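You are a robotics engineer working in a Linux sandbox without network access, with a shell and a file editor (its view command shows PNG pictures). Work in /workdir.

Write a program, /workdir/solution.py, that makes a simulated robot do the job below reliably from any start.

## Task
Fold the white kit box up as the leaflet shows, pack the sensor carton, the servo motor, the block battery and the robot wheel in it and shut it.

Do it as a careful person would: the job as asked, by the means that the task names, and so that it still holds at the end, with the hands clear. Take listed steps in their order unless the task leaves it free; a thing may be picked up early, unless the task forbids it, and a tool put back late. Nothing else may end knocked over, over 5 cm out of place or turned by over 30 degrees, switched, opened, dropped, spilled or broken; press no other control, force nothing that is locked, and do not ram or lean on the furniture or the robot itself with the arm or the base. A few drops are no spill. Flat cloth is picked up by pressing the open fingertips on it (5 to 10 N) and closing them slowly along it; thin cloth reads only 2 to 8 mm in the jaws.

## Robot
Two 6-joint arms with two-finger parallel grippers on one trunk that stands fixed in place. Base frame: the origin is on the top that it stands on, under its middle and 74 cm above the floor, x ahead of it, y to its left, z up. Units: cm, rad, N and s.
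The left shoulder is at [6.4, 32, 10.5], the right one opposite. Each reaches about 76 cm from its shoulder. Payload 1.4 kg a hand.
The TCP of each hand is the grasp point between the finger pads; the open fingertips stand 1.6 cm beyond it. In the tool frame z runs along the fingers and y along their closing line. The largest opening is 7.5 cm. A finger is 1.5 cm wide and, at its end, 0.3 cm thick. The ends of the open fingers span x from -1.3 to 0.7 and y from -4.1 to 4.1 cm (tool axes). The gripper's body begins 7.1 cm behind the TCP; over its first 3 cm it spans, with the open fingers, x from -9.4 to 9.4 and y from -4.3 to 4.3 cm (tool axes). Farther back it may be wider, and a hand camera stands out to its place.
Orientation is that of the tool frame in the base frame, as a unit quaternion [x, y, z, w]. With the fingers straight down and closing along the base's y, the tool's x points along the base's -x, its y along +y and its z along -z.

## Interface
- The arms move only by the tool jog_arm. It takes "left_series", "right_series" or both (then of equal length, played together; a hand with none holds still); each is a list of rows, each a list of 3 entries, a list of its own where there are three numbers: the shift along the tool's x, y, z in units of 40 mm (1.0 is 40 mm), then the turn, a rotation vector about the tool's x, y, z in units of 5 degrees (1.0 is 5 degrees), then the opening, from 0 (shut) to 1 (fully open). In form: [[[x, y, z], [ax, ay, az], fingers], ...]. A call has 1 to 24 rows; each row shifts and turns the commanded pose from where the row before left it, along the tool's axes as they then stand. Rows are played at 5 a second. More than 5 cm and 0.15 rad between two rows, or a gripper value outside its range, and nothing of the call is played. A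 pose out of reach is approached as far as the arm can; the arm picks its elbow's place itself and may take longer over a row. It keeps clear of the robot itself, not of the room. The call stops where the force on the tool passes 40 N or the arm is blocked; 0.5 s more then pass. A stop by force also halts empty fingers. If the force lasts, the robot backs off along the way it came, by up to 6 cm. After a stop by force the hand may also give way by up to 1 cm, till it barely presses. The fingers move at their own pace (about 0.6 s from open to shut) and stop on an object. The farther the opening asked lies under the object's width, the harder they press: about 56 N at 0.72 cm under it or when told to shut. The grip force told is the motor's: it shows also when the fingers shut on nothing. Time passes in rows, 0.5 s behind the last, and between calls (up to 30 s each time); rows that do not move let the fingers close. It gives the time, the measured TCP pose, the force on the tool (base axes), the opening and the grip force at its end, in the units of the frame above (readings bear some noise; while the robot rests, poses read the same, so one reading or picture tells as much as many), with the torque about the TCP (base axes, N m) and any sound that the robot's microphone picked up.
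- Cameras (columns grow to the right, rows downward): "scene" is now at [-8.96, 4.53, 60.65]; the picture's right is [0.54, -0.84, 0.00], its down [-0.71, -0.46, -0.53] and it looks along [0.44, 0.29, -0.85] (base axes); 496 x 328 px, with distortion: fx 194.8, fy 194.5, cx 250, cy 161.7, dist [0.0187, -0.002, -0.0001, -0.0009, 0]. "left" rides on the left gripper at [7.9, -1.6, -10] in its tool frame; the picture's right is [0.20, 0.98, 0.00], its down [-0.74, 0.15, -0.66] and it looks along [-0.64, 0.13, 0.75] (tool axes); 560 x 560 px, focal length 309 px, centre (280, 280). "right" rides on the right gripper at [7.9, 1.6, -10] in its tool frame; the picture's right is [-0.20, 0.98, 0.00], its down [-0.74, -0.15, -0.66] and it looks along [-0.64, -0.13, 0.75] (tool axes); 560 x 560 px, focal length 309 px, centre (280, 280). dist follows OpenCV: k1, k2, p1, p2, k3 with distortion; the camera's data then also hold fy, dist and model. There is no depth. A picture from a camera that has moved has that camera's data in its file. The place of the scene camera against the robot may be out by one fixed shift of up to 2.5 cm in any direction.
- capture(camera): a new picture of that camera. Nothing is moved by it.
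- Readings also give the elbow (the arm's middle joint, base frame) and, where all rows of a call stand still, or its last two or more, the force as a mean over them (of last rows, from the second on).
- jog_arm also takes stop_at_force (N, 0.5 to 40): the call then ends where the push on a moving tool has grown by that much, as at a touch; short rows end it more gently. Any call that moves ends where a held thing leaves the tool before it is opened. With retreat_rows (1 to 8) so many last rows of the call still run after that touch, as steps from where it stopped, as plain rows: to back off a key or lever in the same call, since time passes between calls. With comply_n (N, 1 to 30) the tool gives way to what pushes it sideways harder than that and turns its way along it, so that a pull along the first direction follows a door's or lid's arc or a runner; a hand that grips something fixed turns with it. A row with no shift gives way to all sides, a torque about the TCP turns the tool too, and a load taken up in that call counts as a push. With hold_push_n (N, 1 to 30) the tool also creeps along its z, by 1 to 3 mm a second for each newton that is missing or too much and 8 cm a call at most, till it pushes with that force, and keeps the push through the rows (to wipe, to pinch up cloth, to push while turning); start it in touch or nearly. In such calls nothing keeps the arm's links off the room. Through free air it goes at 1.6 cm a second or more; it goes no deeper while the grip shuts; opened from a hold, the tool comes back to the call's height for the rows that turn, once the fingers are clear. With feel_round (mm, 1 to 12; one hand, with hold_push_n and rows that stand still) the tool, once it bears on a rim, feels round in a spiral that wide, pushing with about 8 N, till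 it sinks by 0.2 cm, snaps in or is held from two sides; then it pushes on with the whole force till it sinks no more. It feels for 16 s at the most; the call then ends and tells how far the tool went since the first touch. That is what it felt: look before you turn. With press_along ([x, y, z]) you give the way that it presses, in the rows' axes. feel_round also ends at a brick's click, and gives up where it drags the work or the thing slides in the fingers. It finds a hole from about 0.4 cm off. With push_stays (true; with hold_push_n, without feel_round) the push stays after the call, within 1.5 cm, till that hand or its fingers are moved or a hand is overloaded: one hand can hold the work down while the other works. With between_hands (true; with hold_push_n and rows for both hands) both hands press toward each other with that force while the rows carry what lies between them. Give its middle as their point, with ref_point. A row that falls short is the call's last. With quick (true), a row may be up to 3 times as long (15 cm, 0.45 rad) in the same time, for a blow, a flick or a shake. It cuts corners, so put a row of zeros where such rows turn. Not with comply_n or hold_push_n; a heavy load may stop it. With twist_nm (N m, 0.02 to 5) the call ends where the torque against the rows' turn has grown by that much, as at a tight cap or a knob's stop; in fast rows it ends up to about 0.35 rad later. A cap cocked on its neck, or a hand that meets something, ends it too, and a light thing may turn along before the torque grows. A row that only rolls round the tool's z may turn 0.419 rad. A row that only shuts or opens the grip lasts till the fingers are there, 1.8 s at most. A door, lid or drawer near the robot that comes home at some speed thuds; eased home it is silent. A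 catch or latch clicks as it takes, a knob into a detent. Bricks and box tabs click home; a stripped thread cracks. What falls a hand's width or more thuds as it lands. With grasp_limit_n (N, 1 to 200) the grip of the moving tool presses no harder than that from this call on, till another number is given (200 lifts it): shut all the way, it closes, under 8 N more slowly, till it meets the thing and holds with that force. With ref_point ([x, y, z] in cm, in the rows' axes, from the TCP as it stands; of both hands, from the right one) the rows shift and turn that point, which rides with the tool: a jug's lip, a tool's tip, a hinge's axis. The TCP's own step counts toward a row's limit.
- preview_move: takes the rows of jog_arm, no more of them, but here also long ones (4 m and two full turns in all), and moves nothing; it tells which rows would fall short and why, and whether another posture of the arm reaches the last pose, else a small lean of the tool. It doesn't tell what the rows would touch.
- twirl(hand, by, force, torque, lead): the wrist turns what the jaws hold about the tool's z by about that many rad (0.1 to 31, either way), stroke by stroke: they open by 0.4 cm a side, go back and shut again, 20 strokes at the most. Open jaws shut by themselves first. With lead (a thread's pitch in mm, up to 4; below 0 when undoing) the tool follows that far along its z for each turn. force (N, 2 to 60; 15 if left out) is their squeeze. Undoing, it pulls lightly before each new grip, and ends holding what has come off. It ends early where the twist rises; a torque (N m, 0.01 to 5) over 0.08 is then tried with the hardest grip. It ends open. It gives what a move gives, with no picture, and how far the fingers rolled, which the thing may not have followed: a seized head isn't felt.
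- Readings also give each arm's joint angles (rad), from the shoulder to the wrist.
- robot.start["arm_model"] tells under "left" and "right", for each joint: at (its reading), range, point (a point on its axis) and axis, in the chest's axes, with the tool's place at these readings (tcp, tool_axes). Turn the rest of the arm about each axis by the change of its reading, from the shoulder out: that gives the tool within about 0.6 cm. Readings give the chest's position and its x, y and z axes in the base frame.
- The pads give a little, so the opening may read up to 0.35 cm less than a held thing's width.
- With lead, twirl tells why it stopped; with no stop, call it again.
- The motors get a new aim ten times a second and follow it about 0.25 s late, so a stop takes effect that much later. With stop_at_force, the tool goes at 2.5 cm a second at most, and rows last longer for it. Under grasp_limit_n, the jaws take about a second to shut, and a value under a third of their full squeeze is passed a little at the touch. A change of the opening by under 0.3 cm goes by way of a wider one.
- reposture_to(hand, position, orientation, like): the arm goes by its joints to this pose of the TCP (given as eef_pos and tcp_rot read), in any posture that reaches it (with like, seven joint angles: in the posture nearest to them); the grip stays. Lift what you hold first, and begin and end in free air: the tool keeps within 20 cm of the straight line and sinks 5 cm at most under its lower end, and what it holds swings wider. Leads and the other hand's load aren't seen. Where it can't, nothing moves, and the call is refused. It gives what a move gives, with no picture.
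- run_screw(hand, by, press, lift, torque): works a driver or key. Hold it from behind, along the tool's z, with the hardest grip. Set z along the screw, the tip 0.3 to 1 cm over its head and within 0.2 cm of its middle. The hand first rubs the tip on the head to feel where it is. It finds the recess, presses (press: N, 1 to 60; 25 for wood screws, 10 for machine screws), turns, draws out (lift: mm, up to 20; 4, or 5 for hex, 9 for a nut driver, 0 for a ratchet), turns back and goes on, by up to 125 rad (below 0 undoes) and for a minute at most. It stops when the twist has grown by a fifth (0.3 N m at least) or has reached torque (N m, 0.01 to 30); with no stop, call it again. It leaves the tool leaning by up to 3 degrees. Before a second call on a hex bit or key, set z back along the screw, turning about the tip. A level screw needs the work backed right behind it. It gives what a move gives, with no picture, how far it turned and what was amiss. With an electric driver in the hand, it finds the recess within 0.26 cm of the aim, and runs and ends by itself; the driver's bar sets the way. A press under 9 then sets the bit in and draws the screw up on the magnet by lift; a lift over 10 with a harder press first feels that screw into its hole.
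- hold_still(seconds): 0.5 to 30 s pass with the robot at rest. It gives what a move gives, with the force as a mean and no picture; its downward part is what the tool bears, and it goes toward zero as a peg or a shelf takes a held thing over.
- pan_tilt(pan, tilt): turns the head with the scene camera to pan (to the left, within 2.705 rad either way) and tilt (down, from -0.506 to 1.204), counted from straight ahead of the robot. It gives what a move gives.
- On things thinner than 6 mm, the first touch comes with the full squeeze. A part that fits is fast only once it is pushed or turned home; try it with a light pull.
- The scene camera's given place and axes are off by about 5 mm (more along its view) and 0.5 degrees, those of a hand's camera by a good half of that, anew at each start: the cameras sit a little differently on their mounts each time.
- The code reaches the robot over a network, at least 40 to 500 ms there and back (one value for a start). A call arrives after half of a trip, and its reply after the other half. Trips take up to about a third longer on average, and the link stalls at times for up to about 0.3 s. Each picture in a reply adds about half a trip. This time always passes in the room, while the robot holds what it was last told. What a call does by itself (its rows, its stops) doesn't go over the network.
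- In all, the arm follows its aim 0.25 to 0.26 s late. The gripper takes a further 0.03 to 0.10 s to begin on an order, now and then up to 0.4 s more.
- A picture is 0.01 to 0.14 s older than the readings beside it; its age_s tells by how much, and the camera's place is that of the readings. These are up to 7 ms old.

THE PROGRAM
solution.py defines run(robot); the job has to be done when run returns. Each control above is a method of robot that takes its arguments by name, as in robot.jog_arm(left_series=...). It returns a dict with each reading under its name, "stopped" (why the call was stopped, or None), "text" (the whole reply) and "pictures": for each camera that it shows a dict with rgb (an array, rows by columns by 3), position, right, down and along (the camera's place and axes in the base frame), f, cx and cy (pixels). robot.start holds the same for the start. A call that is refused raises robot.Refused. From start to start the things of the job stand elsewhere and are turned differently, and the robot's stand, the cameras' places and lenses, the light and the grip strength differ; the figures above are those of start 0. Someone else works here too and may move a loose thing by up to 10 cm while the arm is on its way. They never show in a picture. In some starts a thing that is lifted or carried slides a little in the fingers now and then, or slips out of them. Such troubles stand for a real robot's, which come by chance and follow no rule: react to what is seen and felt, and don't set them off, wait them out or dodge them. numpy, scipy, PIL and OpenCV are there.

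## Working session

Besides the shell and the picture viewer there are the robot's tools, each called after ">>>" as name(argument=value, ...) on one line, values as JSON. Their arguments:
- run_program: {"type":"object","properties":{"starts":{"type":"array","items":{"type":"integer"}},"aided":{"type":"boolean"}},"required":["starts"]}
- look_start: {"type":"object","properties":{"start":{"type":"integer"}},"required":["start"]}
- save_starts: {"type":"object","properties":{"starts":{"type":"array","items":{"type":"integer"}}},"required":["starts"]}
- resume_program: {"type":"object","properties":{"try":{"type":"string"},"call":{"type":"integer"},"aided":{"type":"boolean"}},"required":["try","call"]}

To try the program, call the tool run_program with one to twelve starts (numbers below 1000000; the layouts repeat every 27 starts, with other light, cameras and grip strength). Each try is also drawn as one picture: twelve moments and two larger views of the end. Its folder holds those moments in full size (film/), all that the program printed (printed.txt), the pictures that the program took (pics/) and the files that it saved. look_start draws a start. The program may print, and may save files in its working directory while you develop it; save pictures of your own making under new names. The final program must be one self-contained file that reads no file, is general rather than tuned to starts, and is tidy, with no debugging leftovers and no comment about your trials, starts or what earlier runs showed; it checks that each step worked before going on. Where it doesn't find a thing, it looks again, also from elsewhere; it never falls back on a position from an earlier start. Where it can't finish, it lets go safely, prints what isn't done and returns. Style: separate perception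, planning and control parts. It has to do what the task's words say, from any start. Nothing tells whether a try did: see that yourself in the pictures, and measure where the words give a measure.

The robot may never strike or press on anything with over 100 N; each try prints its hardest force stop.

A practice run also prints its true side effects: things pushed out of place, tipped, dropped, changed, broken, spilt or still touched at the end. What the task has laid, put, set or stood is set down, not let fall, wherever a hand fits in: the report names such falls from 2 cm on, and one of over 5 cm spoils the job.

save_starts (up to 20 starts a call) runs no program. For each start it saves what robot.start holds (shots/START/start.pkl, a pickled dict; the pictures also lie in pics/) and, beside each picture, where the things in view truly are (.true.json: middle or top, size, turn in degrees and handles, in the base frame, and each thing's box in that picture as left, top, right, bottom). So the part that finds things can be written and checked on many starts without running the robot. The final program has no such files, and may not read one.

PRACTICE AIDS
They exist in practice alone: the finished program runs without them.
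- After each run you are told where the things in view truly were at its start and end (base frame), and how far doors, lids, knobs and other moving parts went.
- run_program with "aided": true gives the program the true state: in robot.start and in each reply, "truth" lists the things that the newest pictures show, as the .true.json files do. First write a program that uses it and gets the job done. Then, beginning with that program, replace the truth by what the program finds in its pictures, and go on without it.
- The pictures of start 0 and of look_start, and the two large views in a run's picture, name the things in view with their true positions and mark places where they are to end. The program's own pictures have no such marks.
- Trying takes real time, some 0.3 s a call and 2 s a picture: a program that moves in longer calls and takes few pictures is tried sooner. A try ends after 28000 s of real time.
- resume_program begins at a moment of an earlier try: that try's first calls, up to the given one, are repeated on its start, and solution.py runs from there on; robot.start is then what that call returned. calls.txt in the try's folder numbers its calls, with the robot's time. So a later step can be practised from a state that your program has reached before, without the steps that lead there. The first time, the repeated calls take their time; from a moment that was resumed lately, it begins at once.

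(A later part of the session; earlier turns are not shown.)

```bash
cd /workdir && grep -n "^class " src/c_shapes.py && sed -n '/^class Slide/,/^class Part/p' src/c_shapes.py && sed -n '/^class LidLift/,/^class LidShut/p' src/c_shapes.py && sed -n '/^class Task/,/^class EdgeLift/p' src/c_shapes.py && sed -n '/^STAGES/,$p' src/c_shapes.py
```

```text
110:class Task:
173:class EdgeLift(Task):
230:class Overbend(Task):
275:class EarFold(Task):
308:class FrontRoll(Task):
370:class FrontLatch(Task):
391:class LidLift(Task):
421:class LidSwing(Task):
471:class LidShut(LidSwing):
509:class Tucking(Task):
536:class LidPress(Tucking):
567:class FlapTuck(Tucking):
587:class Slide(Task):
611:class Square(Slide):
623:class Part:
658:class Pack(Task):
679:class Nudge(Task):
class Slide(Task):
    """Takes a wall between the fingers and slides the box through these poses, given in its own present frame."""

    def __init__(self, angles, poses, walls=(*WALLS, 'front wall')):
        super().__init__(angles, 'box')
        self.poses, self.still = poses, {name: angles[name] for name in LID_PARTS if angles['back wall'] > 9}
        walls = [name for name in walls if angles[name] > 60]
        self.options = [(abs(lean) / 40 + 1.2 * (name == 'front wall'), (name, blades, lean))
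                        for name in walls for blades in (1, -1) for lean in (-30, -15, 0, 15, 30)]

    def box_motion(self, path):
        spins = np.array([stop.axes @ path[0].axes.T for stop in path])
        return ([stop.place for stop in path] - spins @ path[0].place)[:, None] * [1, 1, 0], spins

    def legs(self, name, blades, lean):
        along, middle = (Y, (HALF_LENGTH - 0.35) * X) if name == 'front wall' else (X, name[1] * (HALF_WIDTH + 0.1) * Y)
        grip = Stop(middle + 2.4 * Z - blades * along, hanging(blades * along, lean * along), 0.0)
        lift = -0.1 if name == 'front wall' else 0.2  # a pull on the front wall would draw its tabs
        way = [grip.seen_from(np.array([u, v, lift]), turn(Z, yaw)) for u, v, yaw in self.poses]
        ready, down = grip.but(opening=4.0), way[-1].shifted(-max(lift, 0) * Z)
        free = down.but(opening=3.5)
        return [[from_above(ready, 7), ready], [grip, grip], through([grip] + way, 1.5, 0.08) + [down], [free, free, from_above(free, 7)]]


class Square(Slide):
    """Sets a side upright by shutting the fingers on it."""

    @staticmethod
    def due(angles, name, tries):
        return abs(angles[name] - 90) > (13 + 2 * tries if tries else 5) and angles['front wall'] < 65

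    def __init__(self, angles, name):
        super().__init__({**angles, name: 90}, np.zeros((1, 3)), [name])
        self.name, self.outcome = name, {name: (87, 4)}


class Part:
class LidLift(Task):
    """Takes a standing wing between the fingers and lifts the lid by it, so far that it stays off the table.

    Where the hand turns less than the lid does, the wing pivots between the pads.
    """

    hold_on, hold_force = ('bottom',), -22 * Z
    options = [((first - last) / 70, (s, first, last)) for s in (1, -1) for first in (-40, -25, -10, 5) for last in {first, -40, -55} if last <= first]

    @staticmethod
    def due(angles, name, tries):
        return angles['back wall'] < 11

    def __init__(self, angles, name):
        super().__init__(angles, name)
        self.near, self.outcome = np.array([-3, 0, 0]), {'back wall': (20, 8), 'lid': (1, 5)}
        self.states = [{**angles, 'back wall': wall, 'lid': lid} for wall, lid in np.linspace((angles['back wall'], angles['lid']), (48, 7), 11)]

    def legs(self, s, first, last):
        stops, bend = [], {('wing', s): np.clip(self.angles['wing', s], 90, 105)}
        for angles, lean in zip(self.states, np.radians(np.linspace(first, last, len(self.states)))):
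            wing = placement(('wing', s), {**angles, **bend})[0]
            axes = frame(wing @ [-np.sin(lean), -s * np.cos(lean), 0], -s * wing[:, 2])
            lift = placement('lid', angles)[0][:, 2] * min(len(stops), 2.5)
            stops.append(pinch_on(('wing', s), {**angles, **bend}, (-18.5, 9.2 * s), axes).but(force=lift))
        ready, rest = stops[0].but(opening=3.0), stops[4].but(force=np.zeros(3))
        free = rest.but(opening=3.0)
        return [[from_above(ready, 7), ready], stops[:1] * 2, stops, stops[-2:4:-1] + [rest, free, free, free.backed(5)]]


class LidSwing(Task):
    """A finger behind the lid brings the back wall upright and swings the lid on, till both have turned by `end`.

    It pushes upward as much as it can: a level push would bend the lid's crease before that of the back wall.
    """

    hold_on, dwell, crosswise = ('bottom',), 6, True
    options = [(abs(v) / 10 + abs(across) / 60 + abs(out - 42) / 50 + (blades % 180 > 0) / 5, (blades, v, out, across))
               for blades in range(0, 181, 45) for v in (-4, 0, 4) for out in (30, 42) for across in (-35, -18, 0, 18, 35)]

    @staticmethod
    def due(angles, name, tries):
        return angles['back wall'] < 33 and angles['lid'] < 25

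    def __init__(self, angles, name, end=106):
        super().__init__(angles, name)
        self.outcome = {'back wall': (45, 10), 'lid': (3, 8)}
        self.start, self.end, self.near = angles['back wall'] + angles['lid'], end, np.array([-2, 0, 0])
        self.states = [self.swung(total) for total in np.linspace(self.start, end, 16)]
        self.still = {**angles, 'flap': 100} if self.start < 60 else {**angles, 'back wall': 0, 'lid': 0}

    def swung(self, total):
        wall = min(total - self.angles['lid'] - min((total - self.start) / 2, 8), 90)
        return {**self.angles, 'back wall': wall, 'lid': total - wall}

    def at(self, total, option, **how):
        blades, v, out, across = option
        axes = hanging(turn(Z, np.radians(blades)) @ Y, -np.interp(total, (70, 110), (out, 30)) * X + across * Y)
        stop = push_on('lid', self.swung(total), (-23.63, v), X, np.interp(total, (20, 85), (2.2, 5)), axes, **how)
        return stop.shifted((v - stop.place[1]) * Y)

    def arc(self, start, end, option, **how):
        return [self.at(total, option, **how) for total in np.linspace(start, end, int(abs(end - start) / 4) + 2)]

    def approach(self, option):
        ready = self.at(self.start, option, gap=1.3)
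        clear = ready.backed(np.interp(self.start, (50, 90), (4, 1)))
        return [from_above(clear, 7), clear, ready]

    def legs(self, *option):
        clear = self.at(45, option, gap=1.5)
        return [self.approach(option), self.arc(self.start, self.end, option, force=2),
                self.arc(self.end, 45, option)[1::2] + [clear, clear.backed(5)]]


def over_lid(blades, across, back):
    """Tool axes with the blades along the lid's hinge, and the wrist leaning along it and backward by so many degrees."""
    return turn(Y, -np.radians(back)) @ hanging(blades * Y, -across * blades * Y)


class LidShut(LidSwing):
class Task:
    """One piece of work on the box: the options for the working hand, each with a cost, and the path of each.

    `outcome` has the angles that hinges are expected to be left at, with their spreads, and `undone` those that
    they spring to if the work fails. With `holder_moves`, the other hand comes or goes while this one is at its last stop.
    The box is best held down at `near`, and best placed with `middle` between the arms and `facing` away from the robot.
    The table has to lie under the places in `backed`.
    """

    hold_on, hold_force, options, backed, least_worth, touching, hands = (), -20 * Z, (), (), -0.6, BLADE_BALLS, HANDS
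    hold_clears, slack, dwell, sequel, partner, retry_cost, crosswise = tuple(PANELS), 0.0, 0, None, (), 0.1, False
    undone, holder_moves, fetching = {}, False, {}

    def __init__(self, angles, name):
        self.name, self.outcome, self.sequels = name, {}, {}
        self.hinges = next((group for group in HINGE_GROUPS if name in group), ())
        self.angles = self.still = dict(angles)
        self.states, self.near, self.facing = [self.angles], np.zeros(3), np.zeros(3)

    def legs(self, *option):
        raise NotImplementedError

    def box_motion(self, path):
        """How the box is shifted and turned at the stops of a path."""
        return 0 * X, np.eye(3)

    def follow_up(self, kind, *arguments):
        """The task of this kind that goes on from here without a break."""
        if arguments not in self.sequels:
            self.sequels[arguments] = kind(self.angles, *arguments)
        return self.sequels[arguments]

    @property
    def middle(self):
        return self.near

    @property
    def after(self):
        return {**self.angles, **{name: angle for name, (angle, _) in self.outcome.items()}}

    def sweep(self):
        """The corners of the card that it raises."""
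        moved = [list(PANELS)[i] for hinge in self.hinges for i in CARRIED[hinge]]
        corners = np.vstack([np.zeros(3)] + [panel.outline @ R[:, :2].T + t for panel, R, t, *_ in raised_panels(self.states + [self.after], moved)])
        return corners[corners[:, 2] > 2]

    def paths(self):
        return [(cost, option, [stop for leg in self.legs(*option) for stop in leg[:-1:3] + leg[-1:]]) for cost, option in self.options]


# Panels with a free edge: a place on the crease, the way out from it, and how far the edge lies.
LEAVES = {'inner wall': ((11.7, 0), X, 4.7), 'flap': ((-23.63, 0), -X, 3.85)}
LEAVES.update({('side', s): ((0, 8.15 * s), s * Y, 4.69) for s in (1, -1)})
LEAVES.update({('wing', s): ((-18.9, 7.72 * s), s * Y, 3.82) for s in (1, -1)})


def free_to_bend(angles, name):
    """Whether no later fold stands in the way of bending a panel far over."""
    return all(angles[ear, name[1]] < 40 for ear in ('front ear', 'back ear')) if name in WALLS else angles['back wall'] + angles['lid'] < 9


class EdgeLift(Task):
STAGES = ((WALLS, (EdgeLift, Overbend)), (('inner wall',), (EdgeLift,)), (FRONT_EARS + BACK_EARS, (EarFold,)), (WALLS, (Square,)),
          (('front wall',), (FrontRoll,)), (LID_EDGES, (EdgeLift, Overbend)), (('back wall',), (LidLift, LidSwing)))


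LAST_STAGE = ('lid',), (LidShut,)


def agenda(angles, stages, first, tries):
    """The tasks that are left of these stages, beginning with the panel `first`."""
    for names, kinds in stages:
        for name, kind in itertools.product(sorted(names, key=lambda name: name != first), kinds):
            if kind.due(angles, name, tries[kinds, name]):
                task = kind(angles, name)
                angles = task.after
                yield task
```

```bash
cd /workdir && python3 - <<'E'
exec(open('tools/ed.py').read())
sub('src/e_job.py',"""        leaflet_showed = 0.3
        for tilt in (1.1, 0.9, None):""","""        leaflet_showed = 0.2
        for least, tilt in ((0.5, 1.1), (0.4, 0.9), (0.25, None)):""")
sub('src/e_job.py',"if box_shows > 0.5 and tray_shows > 0.4 and (leaflet_shows > 0.4 or tilt != 1.1):","if min(box_shows, tray_shows / 0.8, leaflet_showed / 0.7) > least:")
sub('src/e_job.py',"""        self.estimate.expect(self.choice[2][0], 88, 4)
        self.survey(hand)
""","""        loose = WALLS if self.angles['front wall'] < 65 else ()
        self.expect({**{name: (self.angles[name], 10) for name in loose}, self.choice[2][0]: (88, 4)})
        self.survey(hand, loose)
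""")
sub('src/c_shapes.py',"""        self.poses, self.still = poses, {name: angles[name] for name in LID_PARTS if angles['back wall'] > 9}
""","""        self.poses, self.slants, self.still = poses, angles, {name: angles[name] for name in LID_PARTS if angles['back wall'] > 9}
""")
sub('src/c_shapes.py',"""        ready, down = grip.but(opening=4.0), way[-1].shifted(-max(lift, 0) * Z)
        free = down.but(opening=3.5)
""","""        opening, outward = np.interp(self.slants[name], (55, 80), (FULL_OPENING, 4)), np.interp(self.slants[name], (35, 55), (1.2, 0))
        ready, down = grip.but(opening=opening).shifted(outward * (unit(middle) - Z / 2)), way[-1].shifted(-max(lift, 0) * Z)
        free = down.but(opening=3.5)
""")
sub('src/c_shapes.py',"self.name, self.outcome = name, {name: (87, 4)}","self.name, self.slants, self.outcome = name, angles, {name: (87, 4)}")
sub('src/c_zplanner.py',"""        merits = {}
        for node in itertools.islice(moves.promising(tasks), 60):
            merits[node] = self.merit(tasks, moves.poses[node])
""","""        def merit(node):
            return self.merit(tasks, moves.poses[node]) - 0.6 * moves.scrape(node)

        merits = {}
        for node in itertools.islice(moves.promising(tasks), 60):
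            merits[node] = merit(node)
""")
sub('src/c_zplanner.py',"merits.update({node: self.merit(tasks, moves.poses[node]) for node in around if node not in merits})","merits.update({node: merit(node) for node in around if node not in merits})")
sub('src/c_zplanner.py',"""        self.footing = room.table_margin(self.placed(self.FOOTING)).min(-1)
        self.free = (things > 1.5) & (feet > -3) & (self.footing > 1)
        toll = 1 + 15 * np.maximum(2 - things, 0) + np.maximum(1 - feet, 0) + 2 * np.maximum(-1 - self.footing, 0)""","""        footing = room.table_margin(self.placed(self.FOOTING)).min(-1)
        self.gaps, self.free = things, (things > 1.5) & (feet > -3) & (footing > 1)
        toll = 1 + 15 * np.maximum(2 - things, 0) + np.maximum(1 - feet, 0) + 2 * np.maximum(-1 - footing, 0)""")
sub('src/c_zplanner.py','''    def way_to(self, goal):
        """The poses on the way to a goal, in the box's present frame."""
        nodes = [goal]
        while self.before[nodes[-1]] >= 0:
            nodes.append(self.before[nodes[-1]])
        way = np.vstack([self.now, self.poses[nodes[-2::-1] or [goal]]]) - self.now
''','''    def nodes_to(self, goal):
        nodes = [goal]
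        while self.before[nodes[0]] >= 0:
            nodes.insert(0, self.before[nodes[0]])
        return nodes

    def scrape(self, goal):
        """By how much the card comes too near to things on the way to a goal."""
        gaps = np.minimum(self.gaps[self.nodes_to(goal)], 0.5)
        return gaps[0] - gaps.min()

    def way_to(self, goal):
        """The poses on the way to a goal, in the box's present frame."""
        way = np.vstack([self.now, self.poses[self.nodes_to(goal)[1:] or [goal]]]) - self.now
''')
E
grep -n "footing" src/*.py dev/*.py tools/*.py | cut -c1-120; grep -n "def expect" -A14 src/b_track.py; grep -n "def fit_box" -A45 src/b_track.py; grep -n "self.angles" src/b_track.py | head; sed -n 1,45p src/c_plan.py
```

```text
src/c_zplanner.py:255:        footing = room.table_margin(self.placed(self.FOOTING)).min(-1)
src/c_zplanner.py:256:        self.gaps, self.free = things, (things > 1.5) & (feet > -3) & (footing > 1)
src/c_zplanner.py:257:        toll = 1 + 15 * np.maximum(2 - things, 0) + np.maximum(1 - feet, 0) + 2 * np.maximum(-1 - 
350:    def expect(self, name, angle, spread):
351-        self.former[name], self.angles[name], self.angle_spread[name] = self.angles[name], angle, spread
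352-
353-    @staticmethod
354-    def sensitivity(hand, q, at):
355-        points, _, _, R = arm_chain(hand, q)
356-        seat = np.block([[R, -skew(at - points[-1]) @ R], [0 * R, R]])
357-        base = np.block([[np.eye(3), -skew(at - shoulder(hand) * [1, 1, 0])], [0 * R, np.eye(3)]])
358-        return np.hstack([jacobian(hand, q, at), seat, base])
359-
360-    def true_pose(self, hand, q):
361-        """Where the TCP truly is when the joints read q."""
362-        x = self.x[self.SLOT[hand]]
363-        points, _, _, R = arm_chain(hand, q + x[:6])
364-        wrist, R, lean = points[-1] + R @ x[6:9], R @ from_rotvec(x[9:12]), from_rotvec(x[15:])
406:    def fit_box(self, view, hand, q, least_support):
407-        """Fits the box in a corrected picture and takes in what that tells: True if it matches, None if too little of it is in view."""
408-        H, hinges, prior = self.prior(view, hand, q)
409-        fit = self.last_fit = EdgeFit(view, (view.position - self.origin) @ self.heading, self.heading.T @ view.axes, self.angles, hinges, prior).solve([self.former, SPRUNG_FRONT, SPRUNG_LID])
410-        if fit is None or fit.weight < 25:
411-            return None
412-        if fit.support < least_support or fit.x[:6] @ np.linalg.solve(prior[:6, :6], fit.x[:6]) > 60:
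413-            return False
414-        gain = self.covariance @ H.T @ np.linalg.inv(prior[:6, :6])
415-        self.x = self.x + gain @ fit.x[:6]
416-        self.covariance = self.covariance - gain @ (prior[:6, :6] - fit.covariance[:6, :6]) @ gain.T
417-        self.angles = fit.angles
418-        for name, variance in zip(hinges, np.diag(fit.covariance)[6:]):
419-            self.angle_spread[name] = max(np.sqrt(variance), 0.7)
420-        return True
421-
422-
423-def hide_robot(view, arms):
424-    """Hides the mast, the feet and these balls of the arms."""
425-    for balls in [MAST, (np.array([shoulder(hand) * [1, 1, 0.4] for hand in HANDS]), [5.5] * 2), *arms]:
426-        view.hide_balls(*balls)
427-
428-
429-def hide_own_hand(view, p, R, opening):
430-    for finger in (1, -1):
431-        for a, b in zip(FINGER_SECTIONS, FINGER_SECTIONS[1:]):
432-            corners = [(x, finger * (opening / 2 + y), z) for z, back, thick in (a, b) for x in (FINGER_FRONT, back) for y in (0, thick)]
433-            view.hide(p + np.array(corners) @ R.T)
434-    view.hide(p + np.array(list(itertools.product((-9.4, 0.9), (-5.2, 5.2), (-6.3, -12)))) @ R.T)
435-
436-
437-# The ends of the open fingers as their outlines show them to the hand's camera, in the tool frame.
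438-OUTLINED_TIPS = np.array([[0.56, -3.96, 1.55], [0.56, 3.96, 1.55]])
439-
440-
441-def fingertip_pixel(grey, near):
442-    """The end of the dark finger that points up the picture near this pixel, or None."""
443-    left, top = (near - [26, 26]).astype(int)
444-    window = cv2.resize(grey[top:top + 60, left:left + 52], None, fx=4, fy=4, interpolation=cv2.INTER_LINEAR)
445-    dark, bright = np.percentile(window, 6), np.median(window[:100])
446-    labels = cv2.connectedComponents((window < (dark + bright) / 2).astype(np.uint8))[1]
447-    rows, columns = np.nonzero(labels == np.bincount(labels[-1], minlength=2)[1:].argmax() + 1)
448-    if bright - dark < 35 or len(rows) < 1500 or not 20 < rows.min() < 190:
449-        return None
450-    end = np.sort(rows)[20]
451-    return np.array([left + (columns[(rows > end + 6) & (rows < end + 24)].mean() + 0.5) / 4, top + (end + 0.5) / 4]) - 0.5
191:        self.view, self.eye, self.axes, self.angles, self.hinges = view, eye, axes, angles, hinges
199:        angles = {**self.angles, **{name: self.angles.get(name, 0) + a for name, a in zip(self.hinges, x[6:])}}
275:        fitter.angles, fitter.prior, x = {**self.angles, **angles}, self.prior.copy(), fit.x.copy()
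298:                surprise = min(sum(((other.angles[name] - self.angles[name]) / spreads[name]) ** 2 / 2 for name in group), self.SURPRISE)
327:        self.angles = {name: 0.0 for name in HINGES}
328:        self.former, self.angle_spread = dict(self.angles), dict(self.angles)
351:        self.former[name], self.angles[name], self.angle_spread[name] = self.angles[name], angle, spread
401:        edges = Edges(view, eye, self.heading.T @ view.axes, self.angles)
409:        fit = self.last_fit = EdgeFit(view, (view.position - self.origin) @ self.heading, self.heading.T @ view.axes, self.angles, hinges, prior).solve([self.former, SPRUNG_FRONT, SPRUNG_LID])
417:        self.angles = fit.angles


# ======================================================================================================
# Planning
# ======================================================================================================

class Stop:
    """One stop of a hand's path: a point of the tool, its place, the tool's axes and the opening.

    With a force, the arm is aimed so far beyond the place that the point presses with that force.
    """

    def __init__(self, place, axes, opening, point=None, force=(0, 0, 0)):
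        self.place, self.axes, self.opening = np.array(place, float), axes, opening
        self.point = fingertip(0, 0) if point is None else point
        self.force = np.array(force, float)

    @property
    def tcp(self):
        return self.place - self.axes @ self.point

    def but(self, **changes):
        return Stop(**{**vars(self), **changes})

    def shifted(self, by):
        return self.but(place=self.place + by)

    def backed(self, by):
        return self.but(place=self.place - by * self.axes[:, 2], force=np.zeros(3))

    def seen_from(self, origin, heading):
        return self.but(place=origin + heading @ self.place, axes=heading @ self.axes, force=heading @ self.force)


def between(a, b, step=1.0, twist=0.1):
    """Stops along the straight way from a to b, without a."""
    start, w = a.tcp + a.axes @ b.point, to_rotvec(b.axes @ a.axes.T)
    n = int(np.ceil(max(np.linalg.norm(b.place - start) / step, np.linalg.norm(w) / twist,
                        abs(b.opening - a.opening) / 2.5, np.linalg.norm(b.force - a.force) / 5, 1)))
    return [Stop(start + t * (b.place - start), from_rotvec(t * w) @ a.axes, a.opening + t * (b.opening - a.opening),
                 b.point, a.force + t * (b.force - a.force)) for t in np.arange(1, n + 1) / n]


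def through(stops, step=1.0, twist=0.1):
    return [stop for a, b in zip(stops, stops[1:]) for stop in between(a, b, step, twist)]
```

```bash
cd /workdir && cat tools/o.sh; grep -n "LidLift\|LidSwing" runs/056_start200/out.txt | cut -c1-120; grep -n "LidLift\|LidSwing" runs/056_start205/out.txt | cut -c1-120
```

```text
#!/bin/bash
# o.sh RUN START [from] [to] [grep -v pattern]
grep -vE "^steer|look . True|^touch|^gripped${5:+|$5}" runs/$1_start$2/out.txt | sed -E 's/ +/ /g; s/\. /  /g; s/ +/ /g; s/ t0$//; s/\[ /[/g; s/, 0\.[12]\]/]/; s/ w-?0\.0[0-9]//; s/, approached as far as the arm can//' | cut -c1-150 | awk -v a=${3:-0} -v b=${4:-99999} '{ if (match($0,/ t[0-9]+( |$)/)) { x=substr($0,RSTART+2,RLENGTH-2)+0; if (x>t) t=x } if (t>=a && t<=b) print }'
193:== LidLift back wall t900 
199:== LidLift back wall t924 
203:== LidLift back wall t950 
208:== LidLift back wall t976 
212:== LidLift back wall t994 
217:== LidLift back wall t1019 
221:== LidLift back wall t1034 
225:== LidLift back wall t1049 
229:== LidLift back wall t1064 
233:== LidLift back wall t1091 
238:== LidSwing back wall t1107 
131:== LidLift back wall t863 
140:== LidSwing back wall t922 
144:== LidLift back wall t956 
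149:== LidSwing back wall t984 
155:== LidLift back wall t1027 
159:== LidSwing back wall t1056 
163:== LidLift back wall t1094 
167:== LidSwing back wall t1122 
```

```bash
cd /workdir && tools/o.sh 056 200 870 1140; echo; tools/o.sh 056 205 850 1160
```

```text
ready t879 [2.3 l 45 28 -12] hold [-13.5 0 ] lean 30 
held t896 [-18.3 5.6 0.4] F[-0 -2 -7.] W+=172
left t900 [-18.5 11.9 6.8] F[-1 1 3.] W+=103
== LidLift back wall t900 
ready t916 [1.7 l 1 -25 -55] hold [0 0.] lean 42 box [28.7, -8.7] 29.0
bent t920 [-12.9 7.3 8.8] F[3 -1 9.] w0.29 WT=85 IW=94 LID=47 box [28.8, -8.7, 0.5] 30.0 t3
left t924 [-16.5 -0.1 11.9] F[1 -0 -1.] be-=68 box [28.7, -8.7] 30.0
== LidLift back wall t924 
ready t941 [1.9 l 1 -40 -55] hold [0 -5.] lean 30 LID=15
bent t945 [-12.5 7.4 9.2] F[2 -0 8.] w0.28 LID=44 W+=99 box [29.0, -8.8, 0.7] 28.0 t4
left t950 [-15.7 -4.5 15 ] F[-1 -0 4.] box [28.8, -8.7] 30.0
== LidLift back wall t950 
ready t966 [1.8 l 1 -40 -55] hold [0 0.] lean 42 LID=16 W+=103 box [28.8, -8.6] 30.0
bent t970 [-13 7.4 8.8] F[3 -1 10.] w0.27 LID=46 box [28.9, -8.6, 0.4] 30.0 t2
left t976 [-13.9 4.1 12.5] F[-0 0 1.] be-=71 box [28.9, -8.6] 30.0
== LidLift back wall t976 
ready t983 [1.7 l 1 -40 -55] hold [0 0.] lean 42 LID=16
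bent t988 [-12.9 7.3 8.8] F[3 -1 9.] w0.26 WT=83 LID=44 box [28.9, -8.6, 0.4] 30.0 t2
left t994 [-18.2 -0.1 13.6] F[-0 0 2.] IW=96 box [28.8, -8.5] 30.0
== LidLift back wall t994 
ready t1010 [1.7 l 1 -40 -55] hold [0 -5.] lean 30 LID=16 box [28.9, -8.4] 30.0
bent t1014 [-12.8 7.3 9.1] F[2 -0 9.] w0.28 LID=44 W+=101 be-=73 box [29.0, -8.5, 0.5] 29.0 t3
left t1019 [-15 3.1 12 ] F[1 1 -0.] W+=103 box [28.9, -8.4] 30.0
== LidLift back wall t1019 
ready t1025 [1.7 l 1 -25 -55] hold [0 -5.] lean 30 LID=16
bent t1029 [-12.7 7.3 9.1] F[2 -1 7.] w0.26 LID=40 W+=99 box [29.2, -8.6, 0.6] 29.0 t4
left t1034 [-15.6 3.4 12.9] F[0 0 1.] W+=103 be-=75 box [29.0, -8.4] 30.0
== LidLift back wall t1034 
ready t1040 [1.5 l 1 -40 -55] hold [0 -5.] lean 30 LID=16
bent t1044 [-12.6 7.4 9.2] F[2 -0 7.] w0.26 LID=40 W+=100 box [29.2, -8.5, 0.5] 28.0 t3
left t1049 [-17.4 3.5 13 ] F[1 0 0.] BW=2 W+=103 be-=77 box [29.1, -8.5] 29.0
== LidLift back wall t1049 
ready t1056 [1.5 l 1 -25 -55] hold [0 -5.] lean 30 LID=16
bent t1059 [-12.4 7.3 9.1] F[2 -0 6.] w0.27 LID=34 W+=100 box [29.2, -8.5, 0.3] 28.0 t1
left t1064 [-15.3 -2 12 ] F[-0 0 2.] BW=3 LID=17 be-=78 box [29.2, -8.5] 28.0
== LidLift back wall t1064 
ready t1081 [1.5 l -1 -40 -55] hold [0 0.] lean 42 box [29.3, -8.4] 28.0
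bent t1086 [-12.8 -7.1 9 ] F[2 1 8.] w0.29 WT=82 IW=97 LID=34 be-=80 box [29.3, -8.4] 28.0
left t1091 [-13.8 0.1 10.4] F[0 1 1.] LID=17 box [29.3, -8.4] 28.0
== LidLift back wall t1091 
ready t1098 [1.5 l -1 -40 -55] hold [0 0.] lean 42 box [29.4, -8.4] 28.0
bent t1102 [-12.7 -7.3 9.8] F[2 1 5.] w0.27 LID=19 be-=84
left t1107 [-14.8 -0.4 11.8] F[-0 1 1.] 
== LidSwing back wall t1107 
ready t1126 [2.1 l 0 0 30 0] hold [0 0.] lean 30 BW=11 box [29.7, -8.0] 29.0
bent t1131 [-5 -0.2 11.8] F[1 1 -0.] BW=67 LID=50

ready t853 [2.3 l 0 28 -30] hold [-17.5 0 ] lean 30 
held t859 [-23.6 -0.2 2.4] F[4 1 -2.] FL=95
left t863 [-29.8 -3.8 13.7] F[-0 -1 1.] FL=50
== LidLift back wall t863 
ready t881 [2.5 l 1 -40 -55] hold [2 -5.] lean 15 
bent t885 [-12.4 7.2 10.1] F[1 -0 2.] w0.28 LID=4
left t890 [-16.8 -6.8 14.9] F[-0 -0 0.] BW=15 LID=-0 box [13.3, -14.0] -41.0
== move back wall t890 
goal [28 -12 300.02] 0.0 t890 
ready t911 [0.5 r S- -1 0] box [13.3, -14.0] -41.0
slid t922 [-0.1 -4.7 13.6] F[-0 -1 4.] box [29.1, -12.5] 30.0 t0 est [28.1 -12.4 299.7]
== LidSwing back wall t922 
ready t937 [1.9 l 0 0 30 0] hold [2 -5.] lean 15 BW=6 LID=-3 FL=44 box [29.1, -12.5] 30.0
bent t942 [-4.1 0.1 12.1] F[0 0 -1.] BW=10
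left t956 [-10.8 -2 13.9] F[-0 -0 -1.] 
== LidLift back wall t956 
ready t973 [1.9 l 1 -40 -55] hold [0 0.] lean 42 box [29.1, -12.4] 30.0
bent t979 [-12.6 7.4 9.9] F[2 -0 4.] w0.26 LID=1
left t984 [-17.4 -2.1 10.1] F[-1 0 2.] LID=-0 box [29.1, -12.4] 29.0
== LidSwing back wall t984 
ready t1006 [1.9 l 180 0 30 0] hold [2 -5.] lean 15 BW=14 LID=-4 FL=47 box [29.2, -12.2] 30.0
bent t1012 [-4 -0 12.3] F[1 -0 -1.] BW=9
left t1027 [-10.2 -2.5 15 ] F[-0 -1 0.] 
== LidLift back wall t1027 
ready t1047 [1.8 l 1 -40 -55] hold [0 0.] lean 42 
bent t1052 [-12.6 7.4 10.1] F[2 -0 3.] w0.26 LID=2
left t1056 [-16.9 -2.3 13.1] F[-0 -0 1.] BW=14
== LidSwing back wall t1056 
ready t1076 [1.8 l 0 0 30 0] hold [2 -5.] lean 15 BW=2 LID=-4 FL=134 box [29.2, -12.1] 30.0
bent t1083 [-4.1 0.3 11.9] F[0 0 -1.] BW=8 FL=73
left t1094 [-12.1 -3.6 16 ] F[0 0 0.] box [29.2, -12.1] 30.0
== LidLift back wall t1094 
ready t1114 [1.7 l 1 -40 -55] hold [0 0.] lean 42 box [29.3, -12.0] 30.0
bent t1118 [-13 7.4 10.1] F[2 -0 3.] w0.27 LID=1
left t1122 [-15.3 3.6 12.9] F[-1 -1 5.] BW=15
== LidSwing back wall t1122 
ready t1145 [1.8 l 180 0 30 0] hold [2 -5.] lean 15 box [29.4, -11.9] 30.0
bent t1150 [-4.7 0.1 11.8] F[1 -0 -1.] LID=17 box [29.5, -11.9] 29.0
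```

```bash
cd /workdir && sed -n '/^class EarFold/,/^class FrontRoll/p' src/c_shapes.py; sed -n '/^def push_on/,/^def [a-z]/p' src/c_shapes.py; sed -n 126,170p runs/056_start205/out.txt | cut -c1-200; cat > /tmp/t32.py <<'E'
exec(open('/workdir/tools/lib.py').read())
log,S=load('056_start205')
for t in (935,1004,1074,1143):
    c=call_at(log,t); E=estimate_at(S,c); print(t,ang(E.angles),E.x[36:]*[1,1,57.3]); show(log,S,range(c-2,c+6))
log,S=load('056_start200')
for t in (500,600,700,800,900,930,1000,1090):
    c=call_at(log,t); E=estimate_at(S,c); print(t,ang(E.angles))
E
python3 /tmp/t32.py; grep -n "be-\|be+" runs/056_start200/out.txt | cut -c1-160 | head -12
```

```text
class EarFold(Task):
    """A fingertip sweeps an ear round. It pushes low and leans off the card, so that the side hardly tilts."""

    hold_force, end = -14 * Z, 162

    @staticmethod
    def due(angles, name, tries):
        return angles[name] < (60 if tries else 68) and angles['front wall' if name in FRONT_EARS else 'back wall'] < 25

    def __init__(self, angles, name):
        super().__init__(angles, name)
        self.mirror, side = np.array([1 if name in FRONT_EARS else -1, name[1], 0]), ('side', name[1])
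        self.outcome = {name: (84, 12), side: (angles[side], 6)}
        self.states = [{**angles, name: angle} for angle in np.linspace(angles[name], self.end, 6)]
        self.hold_on, self.near = ('bottom', 'back wall' if self.mirror[0] > 0 else 'front wall'), 3 * self.mirror
        self.facing = self.mirror * X
        self.options = [(np.linalg.norm(lean) / 50 + abs(blades) / 200, (blades, lean))
                        for blades in (0, 15, -15) for lean in leans((-10, 5, 20), (-15, 0, 15), X)]

    def legs(self, blades, lean):
        def at(angle, **how):
            angles, toward, leaning = {**self.angles, self.name: angle}, level(blades) * self.mirror, lean * self.mirror
            outside = -placement(self.name, angles)[0][:, 2]
            overhang = np.degrees(np.arctan(flank(hanging(toward, leaning), -outside, 0, 0)[1] @ outside))
            leaning = leaning + max(0, overhang + np.interp(angle, (50, 90, 140), (6, -6, 2))) * unit(outside * [1, 1, 0])
            return tip_on(self.name, angles, (10.8, 8.85) * self.mirror[:2], hanging(toward, leaning), **how)

        start, rest = self.angles[self.name], max(self.end / 2, self.angles[self.name])
        arc = [at(a, force=a / 60) for a in np.linspace(start, self.end, int((self.end - start) / 9) + 2)]
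        ready, clear = at(start, gap=1.3), at(rest - 10, gap=0.6)
        return [[from_above(ready, 7), ready], arc, [at(a) for a in np.linspace(self.end - 10, rest, 7)] + [clear, from_above(clear, 7)]]


class FrontRoll(Task):
def push_on(name, angles, rim, inward, bite, axes, force=0.0, gap=0.0, opening=0.0, finger=0):
    """A finger on the outside of a panel, `bite` past the place `rim` on its edge (as the blank lies flat)."""
    R, t = placement(name, angles)
    outside = -R[:, 2]
    point, slope = flank(axes, -outside, opening, finger)
    off_face = max(slope @ outside, 0)
    away = unit(outside - slope * off_face / (slope @ slope))
    depth = slope if off_face > 0 else R @ inward + R @ np.cross(inward, Z) * (slope @ R @ np.cross(inward, Z))
    place = R @ [*rim, 0] + t + bite * depth + gap * away
    place[2] = max(place[2], np.clip(0.36 * (R @ [*rim, 0] + t)[2], 0.25, 0.6))
    return Stop(place, axes, opening, point, -force * away)


def tip_on(name, angles, spot, axes, force=0.0, gap=0.0, opening=0.0, finger=0):
== Overbend flap t836 
ready   t853 [2.3 l 0 28 -30] hold [-17.5   0. ] lean 30 
steer 4/10 1.0 [0. 0. 0.] t855 [-26.6  -0.5   1.2] F[10.  1. -3.] w0.00 FL=32
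held    t859 [-23.6  -0.2   2.4] F[ 4.  1. -2.] w0.00 FL=95
left    t863 [-29.8  -3.8  13.7] F[-0. -1.  1.] w0.00 FL=50
== LidLift back wall t863 
ready   t881 [2.5 l 1 -40 -55] hold [ 2. -5.] lean 15 
bent    t885 [-12.4   7.2  10.1] F[ 1. -0.  2.] w0.28 LID=4
left    t890 [-16.8  -6.8  14.9] F[-0. -0.  0.] w0.00 BW=15 LID=-0 box [13.3, -14.0, 0.1] -41.0 t0
== move back wall t890 
goal [ 28.   -12.   300.02] 0.0 t890 
ready   t911 [0.5 r S- -1 0]  box [13.3, -14.0, 0.2] -41.0 t0
gripped t912 [ 0.9 -8.3  2.4] F[-1.  0.  3.] w0.71 
slid    t922 [-0.1 -4.7 13.6] F[-0. -1.  4.] w0.00  box [29.1, -12.5, 0.2] 30.0 t0 est [ 28.1 -12.4 299.7]
== LidSwing back wall t922 
ready   t937 [1.9 l 0 0 30 0] hold [ 2. -5.] lean 15 BW=6 LID=-3 FL=44 box [29.1, -12.5, 0.1] 30.0 t0
bent    t942 [-4.1  0.1 12.1] F[ 0.  0. -1.] w0.00 BW=10
left    t956 [-10.8  -2.   13.9] F[-0. -0. -1.] w0.00 
== LidLift back wall t956 
ready   t973 [1.9 l 1 -40 -55] hold [0. 0.] lean 42  box [29.1, -12.4, 0.1] 30.0 t0
bent    t979 [-12.6   7.4   9.9] F[ 2. -0.  4.] w0.26 LID=1
  look l True 161 0.90 LID-7~1(-0) FL49~1(44)
left    t984 [-17.4  -2.1  10.1] F[-1.  0.  2.] w0.00 LID=-0 box [29.1, -12.4, 0.1] 29.0 t0
== LidSwing back wall t984 
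  look r True 154 0.83 LID-7~1(-1)
  look l True 159 0.81 LID-7~1(-1)
ready   t1006 [1.9 l 180 0 30 0] hold [ 2. -5.] lean 15 BW=14 LID=-4 FL=47 box [29.2, -12.2, 0.1] 30.0 t0
bent    t1012 [-4.  -0.  12.3] F[ 1. -0. -1.] w0.00 BW=9
left    t1027 [-10.2  -2.5  15. ] F[-0. -1.  0.] w0.00 
== LidLift back wall t1027 
ready   t1047 [1.8 l 1 -40 -55] hold [0. 0.] lean 42 
bent    t1052 [-12.6   7.4  10.1] F[ 2. -0.  3.] w0.26 LID=2
left    t1056 [-16.9  -2.3  13.1] F[-0. -0.  1.] w0.00 BW=14
== LidSwing back wall t1056 
ready   t1076 [1.8 l 0 0 30 0] hold [ 2. -5.] lean 15 BW=2 LID=-4 FL=134 box [29.2, -12.1, 0.1] 30.0 t0
bent    t1083 [-4.1  0.3 11.9] F[ 0.  0. -1.] w0.00 BW=8 FL=73
left    t1094 [-12.1  -3.6  16. ] F[0. 0. 0.] w0.00  box [29.2, -12.1, 0.2] 30.0 t0
== LidLift back wall t1094 
ready   t1114 [1.7 l 1 -40 -55] hold [0. 0.] lean 42  box [29.3, -12.0, 0.1] 30.0 t0
bent    t1118 [-13.    7.4  10.1] F[ 2. -0.  3.] w0.27 LID=1
left    t1122 [-15.3   3.6  12.9] F[-1. -1.  5.] w0.03 BW=15
== LidSwing back wall t1122 
ready   t1145 [1.8 l 180 0 30 0] hold [ 2. -5.] lean 15  box [29.4, -11.9, 0.1] 30.0 t0
bent    t1150 [-4.7  0.1 11.8] F[ 1. -0. -1.] w0.03 LID=17 box [29.5, -11.9, 0.2] 29.0 t0
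left    t1167 [-10.9  -6.1  17. ] F[-1. -0.  1.] w0.03 BW=46 LID=6 box [29.5, -11.9, 0.1] 29.0 t0
935 FW89 WT82 IW97 BW45 LID3 FL50 S+89 fe+89 be+89 W+103 S-90 fe-89 be-89 W-104 [ 27.89 -12.39 299.97]
498 jog t932.9  l n9 tip[-25.1    0.3    6.92] F[1. 2. 2.] w0.00 g42  
499 capture {'camera': 'left'}
500 jog t935.4  l n6 tip[-23.14  -0.03   1.42] F[0. 1. 2.] w0.00 g42  
501 jog t936.2  l n1 tip[-23.36   0.05   1.31] F[ 2. -0.  1.] w0.00 g42  
502 jog t937.0  l n1 tip[-23.3   -0.02   1.38] F[-1. -1. -2.] w0.00 g42  
503 jog t942.4  l n24 tip[-4.1   0.12 12.1 ] F[-2. -1. -1.] w0.00 g42  
504 hol t949.0  l n0 tip[-4.05  0.1  12.15] F[-3.  0. -1.] w0.00 g42 r n0 tip[ 2.22 -5.15  0.03] F[ 1.  0. 21.] w0.00 g39  
505 jog t951.8  l n11 tip[-21.76  -0.05  12.11] F[-0. -1. -2.] w0.00 g42  
1004 FW89 WT82 IW97 BW45 LID3 FL48 S+89 fe+89 be+88 W+103 S-90 fe-89 be-89 W-104 [ 27.96 -12.09 300.18]
528 jog t1003.2  l n19 tip[-25.44   0.07   6.98] F[2. 1. 3.] w0.00 g43  
529 capture {'camera': 'left'}
530 jog t1005.4  l n6 tip[-23.29   0.09   0.75] F[-1.  0.  2.] w0.00 g43  
531 jog t1006.2  l n1 tip[-23.22   0.05   1.03] F[-2. -0. -1.] w0.00 g43  
532 jog t1011.6  l n24 tip[-4.63 -0.1  12.38] F[-2. -0. -1.] w0.00 g42  
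533 jog t1012.4  l n1 tip[-4.05 -0.03 12.31] F[-3.  0. -2.] w0.00 g42  
534 hol t1019.0  l n0 tip[-4.01 -0.01 12.36] F[-2. -1. -1.] w0.00 g42 r n0 tip[ 2.18 -5.19  0.04] F[ 0.  1. 22.] w0.00 g39  
535 jog t1021.8  l n11 tip[-21.55   0.05  12.4 ] F[ 1.  1. -2.] w0.00 g42  
1074 FW89 WT82 IW97 BW45 LID3 FL48 S+88 fe+89 be+89 W+103 S-90 fe-89 be-89 W-104 [ 28.09 -11.96 300.23]
561 jog t1071.9  l n9 tip[-25.31   0.27   6.95] F[1. 2. 3.] w0.00 g42  
562 capture {'camera': 'left'}
563 jog t1074.2  l n6 tip[-21.17  -0.1    3.04] F[-0.  1.  7.] w0.00 g42  
564 jog t1075.0  l n1 tip[-21.28  -0.01   3.1 ] F[ 2. -0.  5.] w0.00 g42  
565 jog t1075.8  l n1 tip[-21.23   0.01   3.04] F[-0. -2.  5.] w0.00 g42  
566 jog t1076.5  l n1 tip[-21.1    0.03   2.91] F[-0. -1.  6.] w0.00 g42  
567 jog t1082.0  l n24 tip[-4.66  0.21 12.07] F[-2.  1. -1.] w0.00 g42  
568 jog t1082.8  l n1 tip[-4.13  0.26 11.88] F[-3. -0. -1.] w0.00 g42  
1143 FW89 WT82 IW97 BW45 LID3 FL72 S+88 fe+89 be+88 W+104 S-89 fe-89 be-89 W-104 [ 28.25 -11.76 300.13]
597 capture {'camera': 'left'}
598 jog t1142.7  l n6 tip[-23.17   0.05   1.59] F[-1.  0.  2.] w0.03 g41  
599 jog t1143.5  l n1 tip[-23.3    0.09   1.62] F[ 2. -2.  2.] w0.03 g42  
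600 jog t1144.3  l n1 tip[-23.2    0.1    1.78] F[ 0. -1. -1.] w0.03 g41  
601 jog t1145.1  l n1 tip[-23.23  -0.06   1.72] F[-1. -0. -1.] w0.03 g42  
602 jog t1150.5  l n24 tip[-4.68  0.13 11.77] F[-4. -0. -2.] w0.03 g41  
603 hol t1157.1  l n0 tip[-4.66  0.14 11.79] F[-2. -0. -2.] w0.03 g41 r n0 tip[ 2.27 -5.21  0.01] F[ 1. -0. 21.] w0.00 g40  
604 jog t1160.0  l n11 tip[-22.07   0.18  11.87] F[ 0.  0. -2.] w0.03 g42  
500 WT9 IW10 S+70 fe+88 be+88 S-72 fe-89 be-84
600 FW90 WT82 IW97 S+89 fe+89 be+89 S-89 fe-89 be-66
700 FW90 WT82 IW97 FL15 S+89 fe+89 be+88 S-89 fe-89 be-67
800 FW90 WT82 IW97 FL15 S+89 fe+89 be+89 W+18 S-89 fe-89 be-67 W-99
900 FW90 WT82 IW97 FL59 S+89 fe+89 be+88 W+99 S-90 fe-89 be-67 W-103
930 FW90 WT82 IW97 BW3 LID12 FL59 S+89 fe+89 be+88 W+103 S-89 fe-89 be-68 W-103
1000 FW90 WT82 IW97 BW4 LID11 FL60 S+89 fe+89 be+88 W+104 S-88 fe-89 be-71 W-104
1090 FW90 WT82 IW97 BW20 FL59 S+89 fe+89 be+88 W+102 S-88 fe-89 be-75 W-104
23:held    t195 [-1.2  5.8  2.6] F[-1. -3. -3.] w0.02 S+=136 fe+=-3 be+=-3 box [19.7, -7.3, 0.1] -26.0 t0
24:left    t200 [ 4.8  8.7 15. ] F[ 1. -0.  1.] w0.02 S+=81 fe+=-1 be+=-1
38:held    t303 [-0.8 -5.9  2.4] F[ 0.  3. -3.] w0.00 S-=136 fe-=-3 be-=-3
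39:left    t308 [ -1.1 -10.2  11.9] F[-0. -0.  3.] w0.00 S-=81 fe-=-1 be-=-1
81:bent    t482 [-2.2  7.4  0.5] F[1. 2. 1.] w0.00 S+=70 be+=172
82:left    t488 [ 4.   6.4 11.2] F[-0.  0.  1.] w0.00 be+=89
87:bent    t508 [-1.8 -7.2  1.1] F[ 1. -2.  1.] w0.00 S-=62 be-=168
89:left    t513 [ -4.3 -12.6   8.9] F[ 0. -0.  2.] w0.00 S-=65 be-=85
97:ready   t543 [0.2 l S- -1 -30] S-=89 be-=83 box [20.5, 18.7, 0.2] -87.0 t0
98:gripped t549 [ 1.3 -8.3  2.9] F[-1. -0.  1.] w0.26 be-=64 box [19.6, 17.2, 0.3] -90.0 t1
99:left    t554 [-7.8 -6.3 11.9] F[-1.  0.  5.] w0.00 S-=81 be-=66 box [19.6, 17.1, 0.2] -90.0 t0
198:left    t924 [-16.5  -0.1  11.9] F[ 1. -0. -1.] w0.02 be-=68 box [28.7, -8.7, 0.2] 30.0 t0
```

```bash
cd /workdir && cat > /tmp/t33.py <<'E'
exec(open('/workdir/tools/lib.py').read())
import re,os
for d in sorted(glob.glob('/workdir/runs/05[456]*')):
    txt=open(d+'/out.txt').read(); m=re.search(r'== LidLift back wall t(\d+)',txt)
    if not m: continue
    log,S=load(os.path.basename(d)); E=estimate_at(S,call_at(log,int(m[1])))
    tr={k:re.findall(r'be\%s=(\d+)'%k,txt[:m.start()])[-1] for k in '+-'}
    m2=re.search(r'== FrontRoll front wall t(\d+)',txt); E2=estimate_at(S,call_at(log,int(m2[1])))
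    print(os.path.basename(d),'at roll',[round(E2.angles[n]) for n in FRONT_EARS+BACK_EARS],'lift',[round(E.angles[n]) for n in BACK_EARS],[round(E.angle_spread[n],1) for n in BACK_EARS],list(tr.values()),'FL%.0f'%E.angles['flap'],'lifts',txt.count('== LidLift'),'swings',txt.count('== LidSwing'),'ears',txt.count('== EarFold'))
E
python3 /tmp/t33.py | sed 's/np.float64//g'; grep -n "^def from_above" -A4 src/c_plan.py; sed -n '/^def hold_options/,/^def [a-z]/p' src/c_shapes.py
```

```text
054_start137 at roll [87, 89, 89, 89] lift [89, 89] [0.7, (0.7)] ['89', '90'] FL50 lifts 1 swings 1 ears 4
054_start141 at roll [90, 90, 90, 89] lift [89, 89] [(0.7), 0.7] ['90', '90'] FL44 lifts 1 swings 1 ears 4
054_start143 at roll [90, 89, 89, 91] lift [88, 89] [0.7, 0.7] ['90', '90'] FL54 lifts 1 swings 1 ears 4
054_start148 at roll [88, 89, 88, 89] lift [88, 88] [(0.7), 0.7] ['89', '89'] FL44 lifts 2 swings 1 ears 4
054_start152 at roll [90, 90, 90, 90] lift [90, 90] [(0.7), (0.7)] ['90', '90'] FL46 lifts 1 swings 1 ears 4
054_start153 at roll [88, 88, 89, 89] lift [87, 88] [0.7, 0.7] ['88', '89'] FL54 lifts 1 swings 1 ears 4
054_start154 at roll [88, 89, 89, 88] lift [89, 73] [0.7, 0.7] ['90', '74'] FL52 lifts 4 swings 1 ears 4
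054_start158 at roll [89, 89, 87, 89] lift [86, 89] [0.7, 0.7] ['85', '88'] FL52 lifts 1 swings 1 ears 4
055_start163 at roll [88, 88, 89, 88] lift [89, 88] [0.7, 0.7] ['89', '89'] FL51 lifts 1 swings 1 ears 4
055_start174 at roll [92, 89, 90, 91] lift [89, 90] [(0.7), 0.7] ['90', '91'] FL49 lifts 1 swings 1 ears 5
055_start175 at roll [88, 89, 88, 89] lift [87, 89] [0.7, (0.7)] ['86', '89'] FL44 lifts 1 swings 1 ears 4
055_start176 at roll [89, 90, 90, 89] lift [89, 89] [0.7, (0.7)] ['90', '90'] FL44 lifts 1 swings 1 ears 4
055_start177 at roll [89, 88, 89, 89] lift [87, 88] [0.7, (0.7)] ['87', '89'] FL53 lifts 1 swings 1 ears 4
055_start179 at roll [89, 89, 89, 89] lift [88, 87] [0.7, 0.7] ['89', '87'] FL47 lifts 1 swings 1 ears 4
055_start181 at roll [88, 90, 90, 88] lift [90, 88] [0.7, (0.7)] ['90', '89'] FL50 lifts 2 swings 3 ears 4
055_start182 at roll [90, 90, 90, 90] lift [90, 89] [(0.7), 0.7] ['90', '88'] FL44 lifts 1 swings 1 ears 4
055_start185 at roll [90, 90, 89, 90] lift [89, 89] [0.7, 0.7] ['89', '90'] FL53 lifts 1 swings 1 ears 4
055_start186 at roll [89, 90, 89, 89] lift [86, 88] [0.7, (0.7)] ['86', '89'] FL48 lifts 1 swings 1 ears 4
055_start188 at roll [90, 91, 91, 90] lift [90, 89] [(0.7), 0.7] ['90', '90'] FL49 lifts 1 swings 1 ears 4
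056_start192 at roll [88, 88, 89, 90] lift [88, 89] [0.7, 0.7] ['89', '90'] FL76 lifts 1 swings 1 ears 4
056_start193 at roll [90, 90, 89, 89] lift [87, 89] [0.7, 0.7] ['86', '89'] FL49 lifts 1 swings 1 ears 4
056_start194 at roll [90, 88, 90, 90] lift [89, 89] [(0.7), (0.7)] ['90', '90'] FL39 lifts 1 swings 1 ears 4
056_start195 at roll [89, 88, 89, 89] lift [89, 88] [(0.7), (0.7)] ['89', '89'] FL44 lifts 1 swings 1 ears 4
056_start196 at roll [88, 88, 90, 86] lift [89, 85] [0.7, (0.7)] ['88', '87'] FL44 lifts 2 swings 2 ears 4
056_start200 at roll [88, 88, 89, 67] lift [88, 67] [0.7, (0.7)] ['89', '66'] FL59 lifts 10 swings 1 ears 4
056_start205 at roll [88, 89, 89, 89] lift [89, 89] [(0.7), (0.7)] ['89', '90'] FL50 lifts 4 swings 4 ears 4
056_start207 at roll [88, 88, 88, 89] lift [88, 89] [0.7, (0.7)] ['89', '89'] FL56 lifts 1 swings 1 ears 4
056_start211 at roll [88, 89, 88, 89] lift [88, 89] [0.7, 0.7] ['89', '89'] FL48 lifts 1 swings 1 ears 4
def hold_options(name):
    """Where a hand can press the box down by this panel: places, tool axes, points of the tool, and costs.

    The fingertips press on a flat panel or on a corner of the latched front, the sloping backs of the fingers on the loose wall top.
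    """
    if name in CORNERS:
        spots, point = [(HALF_LENGTH - 0.3, name[1] * v, WALL + CARD) for v in (5.8, 6.8)], fingertip(0, 0)
        axes = [hanging(level(yaw), lean) for lean in [a * X + b * name[1] * Y for a in (0, 12, 24) for b in (8, 16, 25, 35, 43)] for yaw in range(0, 360, 30)]
        costs = [0.4 * abs(a[0, 1]) + abs(a[0, 2]) for a in axes]
    elif name == 'wall top':
        spots = [(HALF_LENGTH - 0.55, v, WALL + 0.5) for v in (-6.2, -5, -3.5, 3.5, 5, 6.2)]
        ways = [(level(yaw + half), sway, lean - 6 * (not half)) for half in (0, 180) for yaw in (-60, -45, -25, 0, 25, 45, 60)
                for sway in (-42, -22, 0, 22, 42) for lean in (45, 34)]
        point = np.array([-0.5, 0, TIP_Z]) - np.outer([1.05 / abs(way[0]) for way, *_ in ways], [0.73, 0, 0.68])
        axes = [turn(way, np.radians(sway)) @ hanging(way, lean * way) for way, sway, lean in ways]
        costs = [abs(sway) / 70 + 1 - abs(way[0]) + (lean < 35) / 5 for way, sway, lean in ways]
    else:
        spots, point = list(itertools.product(*HOLD_SPOTS[name], [CARD])), fingertip(0, 0)
        tilts = [0 * X] + [size * level(way) for size in (15, 30, 42) for way in range(0, 360, 30)]
        axes = [hanging(level(yaw), lean) for lean in tilts for yaw in range(0, 360, 45)]
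        costs = [0.8 * (1 + a[2, 2]) for a in axes]
    return np.repeat(spots, len(axes), 0), np.tile(axes, (len(spots), 1, 1)), np.resize(point, (len(spots) * len(axes), 3)), np.tile(costs, len(spots))


def hovers(places):
```

```bash
cd /workdir && grep -h -n "AMISS" runs/056*/out.txt; tools/o.sh 056 194 | grep -A32 AMISS | cut -c1-130 | head -48;  grep -h "BLOCKED" runs/056*/out.txt | cut -c1-130
```

```text
205:AMISS sensor carton
212:AMISS block battery
AMISS sensor carton
down t1131 [3.6 -3.3 0.5] F[-0 -0 -4.] w5.25 box [23.7, -8.6] -111.0
== pack servo motor t1133 box [23.7, -8.6] -111.0
see servo motor [27.33 9.65] 333 0.96 t1139 
ready t1145 [0.6 r 90 -15 90] 
taken t1148 [3.2 -18 0.8] F[0 -0 -2.] w5.30 
down t1158 [-2.8 -3 0.5] F[-0 -1 -5.] w5.30 
== pack block battery t1161 BW=43 box [23.8, -8.3] -111.0
see block battery [19.2 13.12] 343 0.80 t1164 
ready t1170 [1.0 r 90 -15 90] 
BLOCKED the fingers do not get down beside the block battery t1170 
see block battery [23.27 10.83] 164 0.97 t1182 
== pack block battery t1182 
see block battery [24.72 11.05] 347 0.83 t1187 
ready t1192 [1.0 r 270 -15 270] 
taken t1194 [6.5 -17.9 0.9] F[-0 -0 -2.] w4.61 
down t1204 [2.4 3.5 0.5] F[-0 -0 -5.] w4.61 box [23.8, -8.3] -111.0
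== pack robot wheel t1207 box [23.8, -8.4] -111.0
see robot wheel [22.31 20.62] 108 0.96 t1211 
ready t1215 [0.8 l 30 -15 150] 
taken t1217 [11.9 -26.3 0.6] F[-0 -0 -1.] w4.60 
down t1228 [-2.4 3.1 0.5] F[-0 0 -4.] w4.60 box [23.8, -8.4] -111.0
see sensor carton [21.78 -3.8 ] 70 0.95 t1236 box [23.8, -8.4] -111.0
see servo motor [27.84 -5.93] 251 0.91 t1236 
see block battery [20.77 -10.71] 247 0.96 t1236 
see robot wheel [25.5 -11.8] 116 0.88 t1236 
see sensor carton [21.85 -3.77] 71 0.96 t1252 
see sensor carton [22.07 -3.85] 71 0.97 t1254 
== move lid t1254 
goal [28 -14 300.02] 0.0 t1254 
ready t1266 [1.5 r S+ -1 0] 
slid t1282 [-2.2 -2.7 11.5] F[0 -1 0.] box [27.7, -14.5] 28.0 t0 est [28.3 -14.1 299.2]
== LidShut lid t1282 
BLOCKED stopped in row 1 (right hand): the force on the tool passed its limit at 40 N (t t633  box [31.7, -17.7, 0.2] -139.0 t0
BLOCKED stopped in row 3 (right hand): the force on the tool passed its limit at 40 N (t t875 
BLOCKED the fingers do not get down beside the block battery t1170 
BLOCKED the arm does not reach there t593  box [30.9, 17.1, 0.2] -30.0 t0
BLOCKED the arm does not reach there t661  box [30.9, 17.2, 0.3] -29.0 t1
BLOCKED the arm does not reach there t93 
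BLOCKED the fingers do not get down beside the sensor carton t1018 
BLOCKED the arm does not reach there t704 
```

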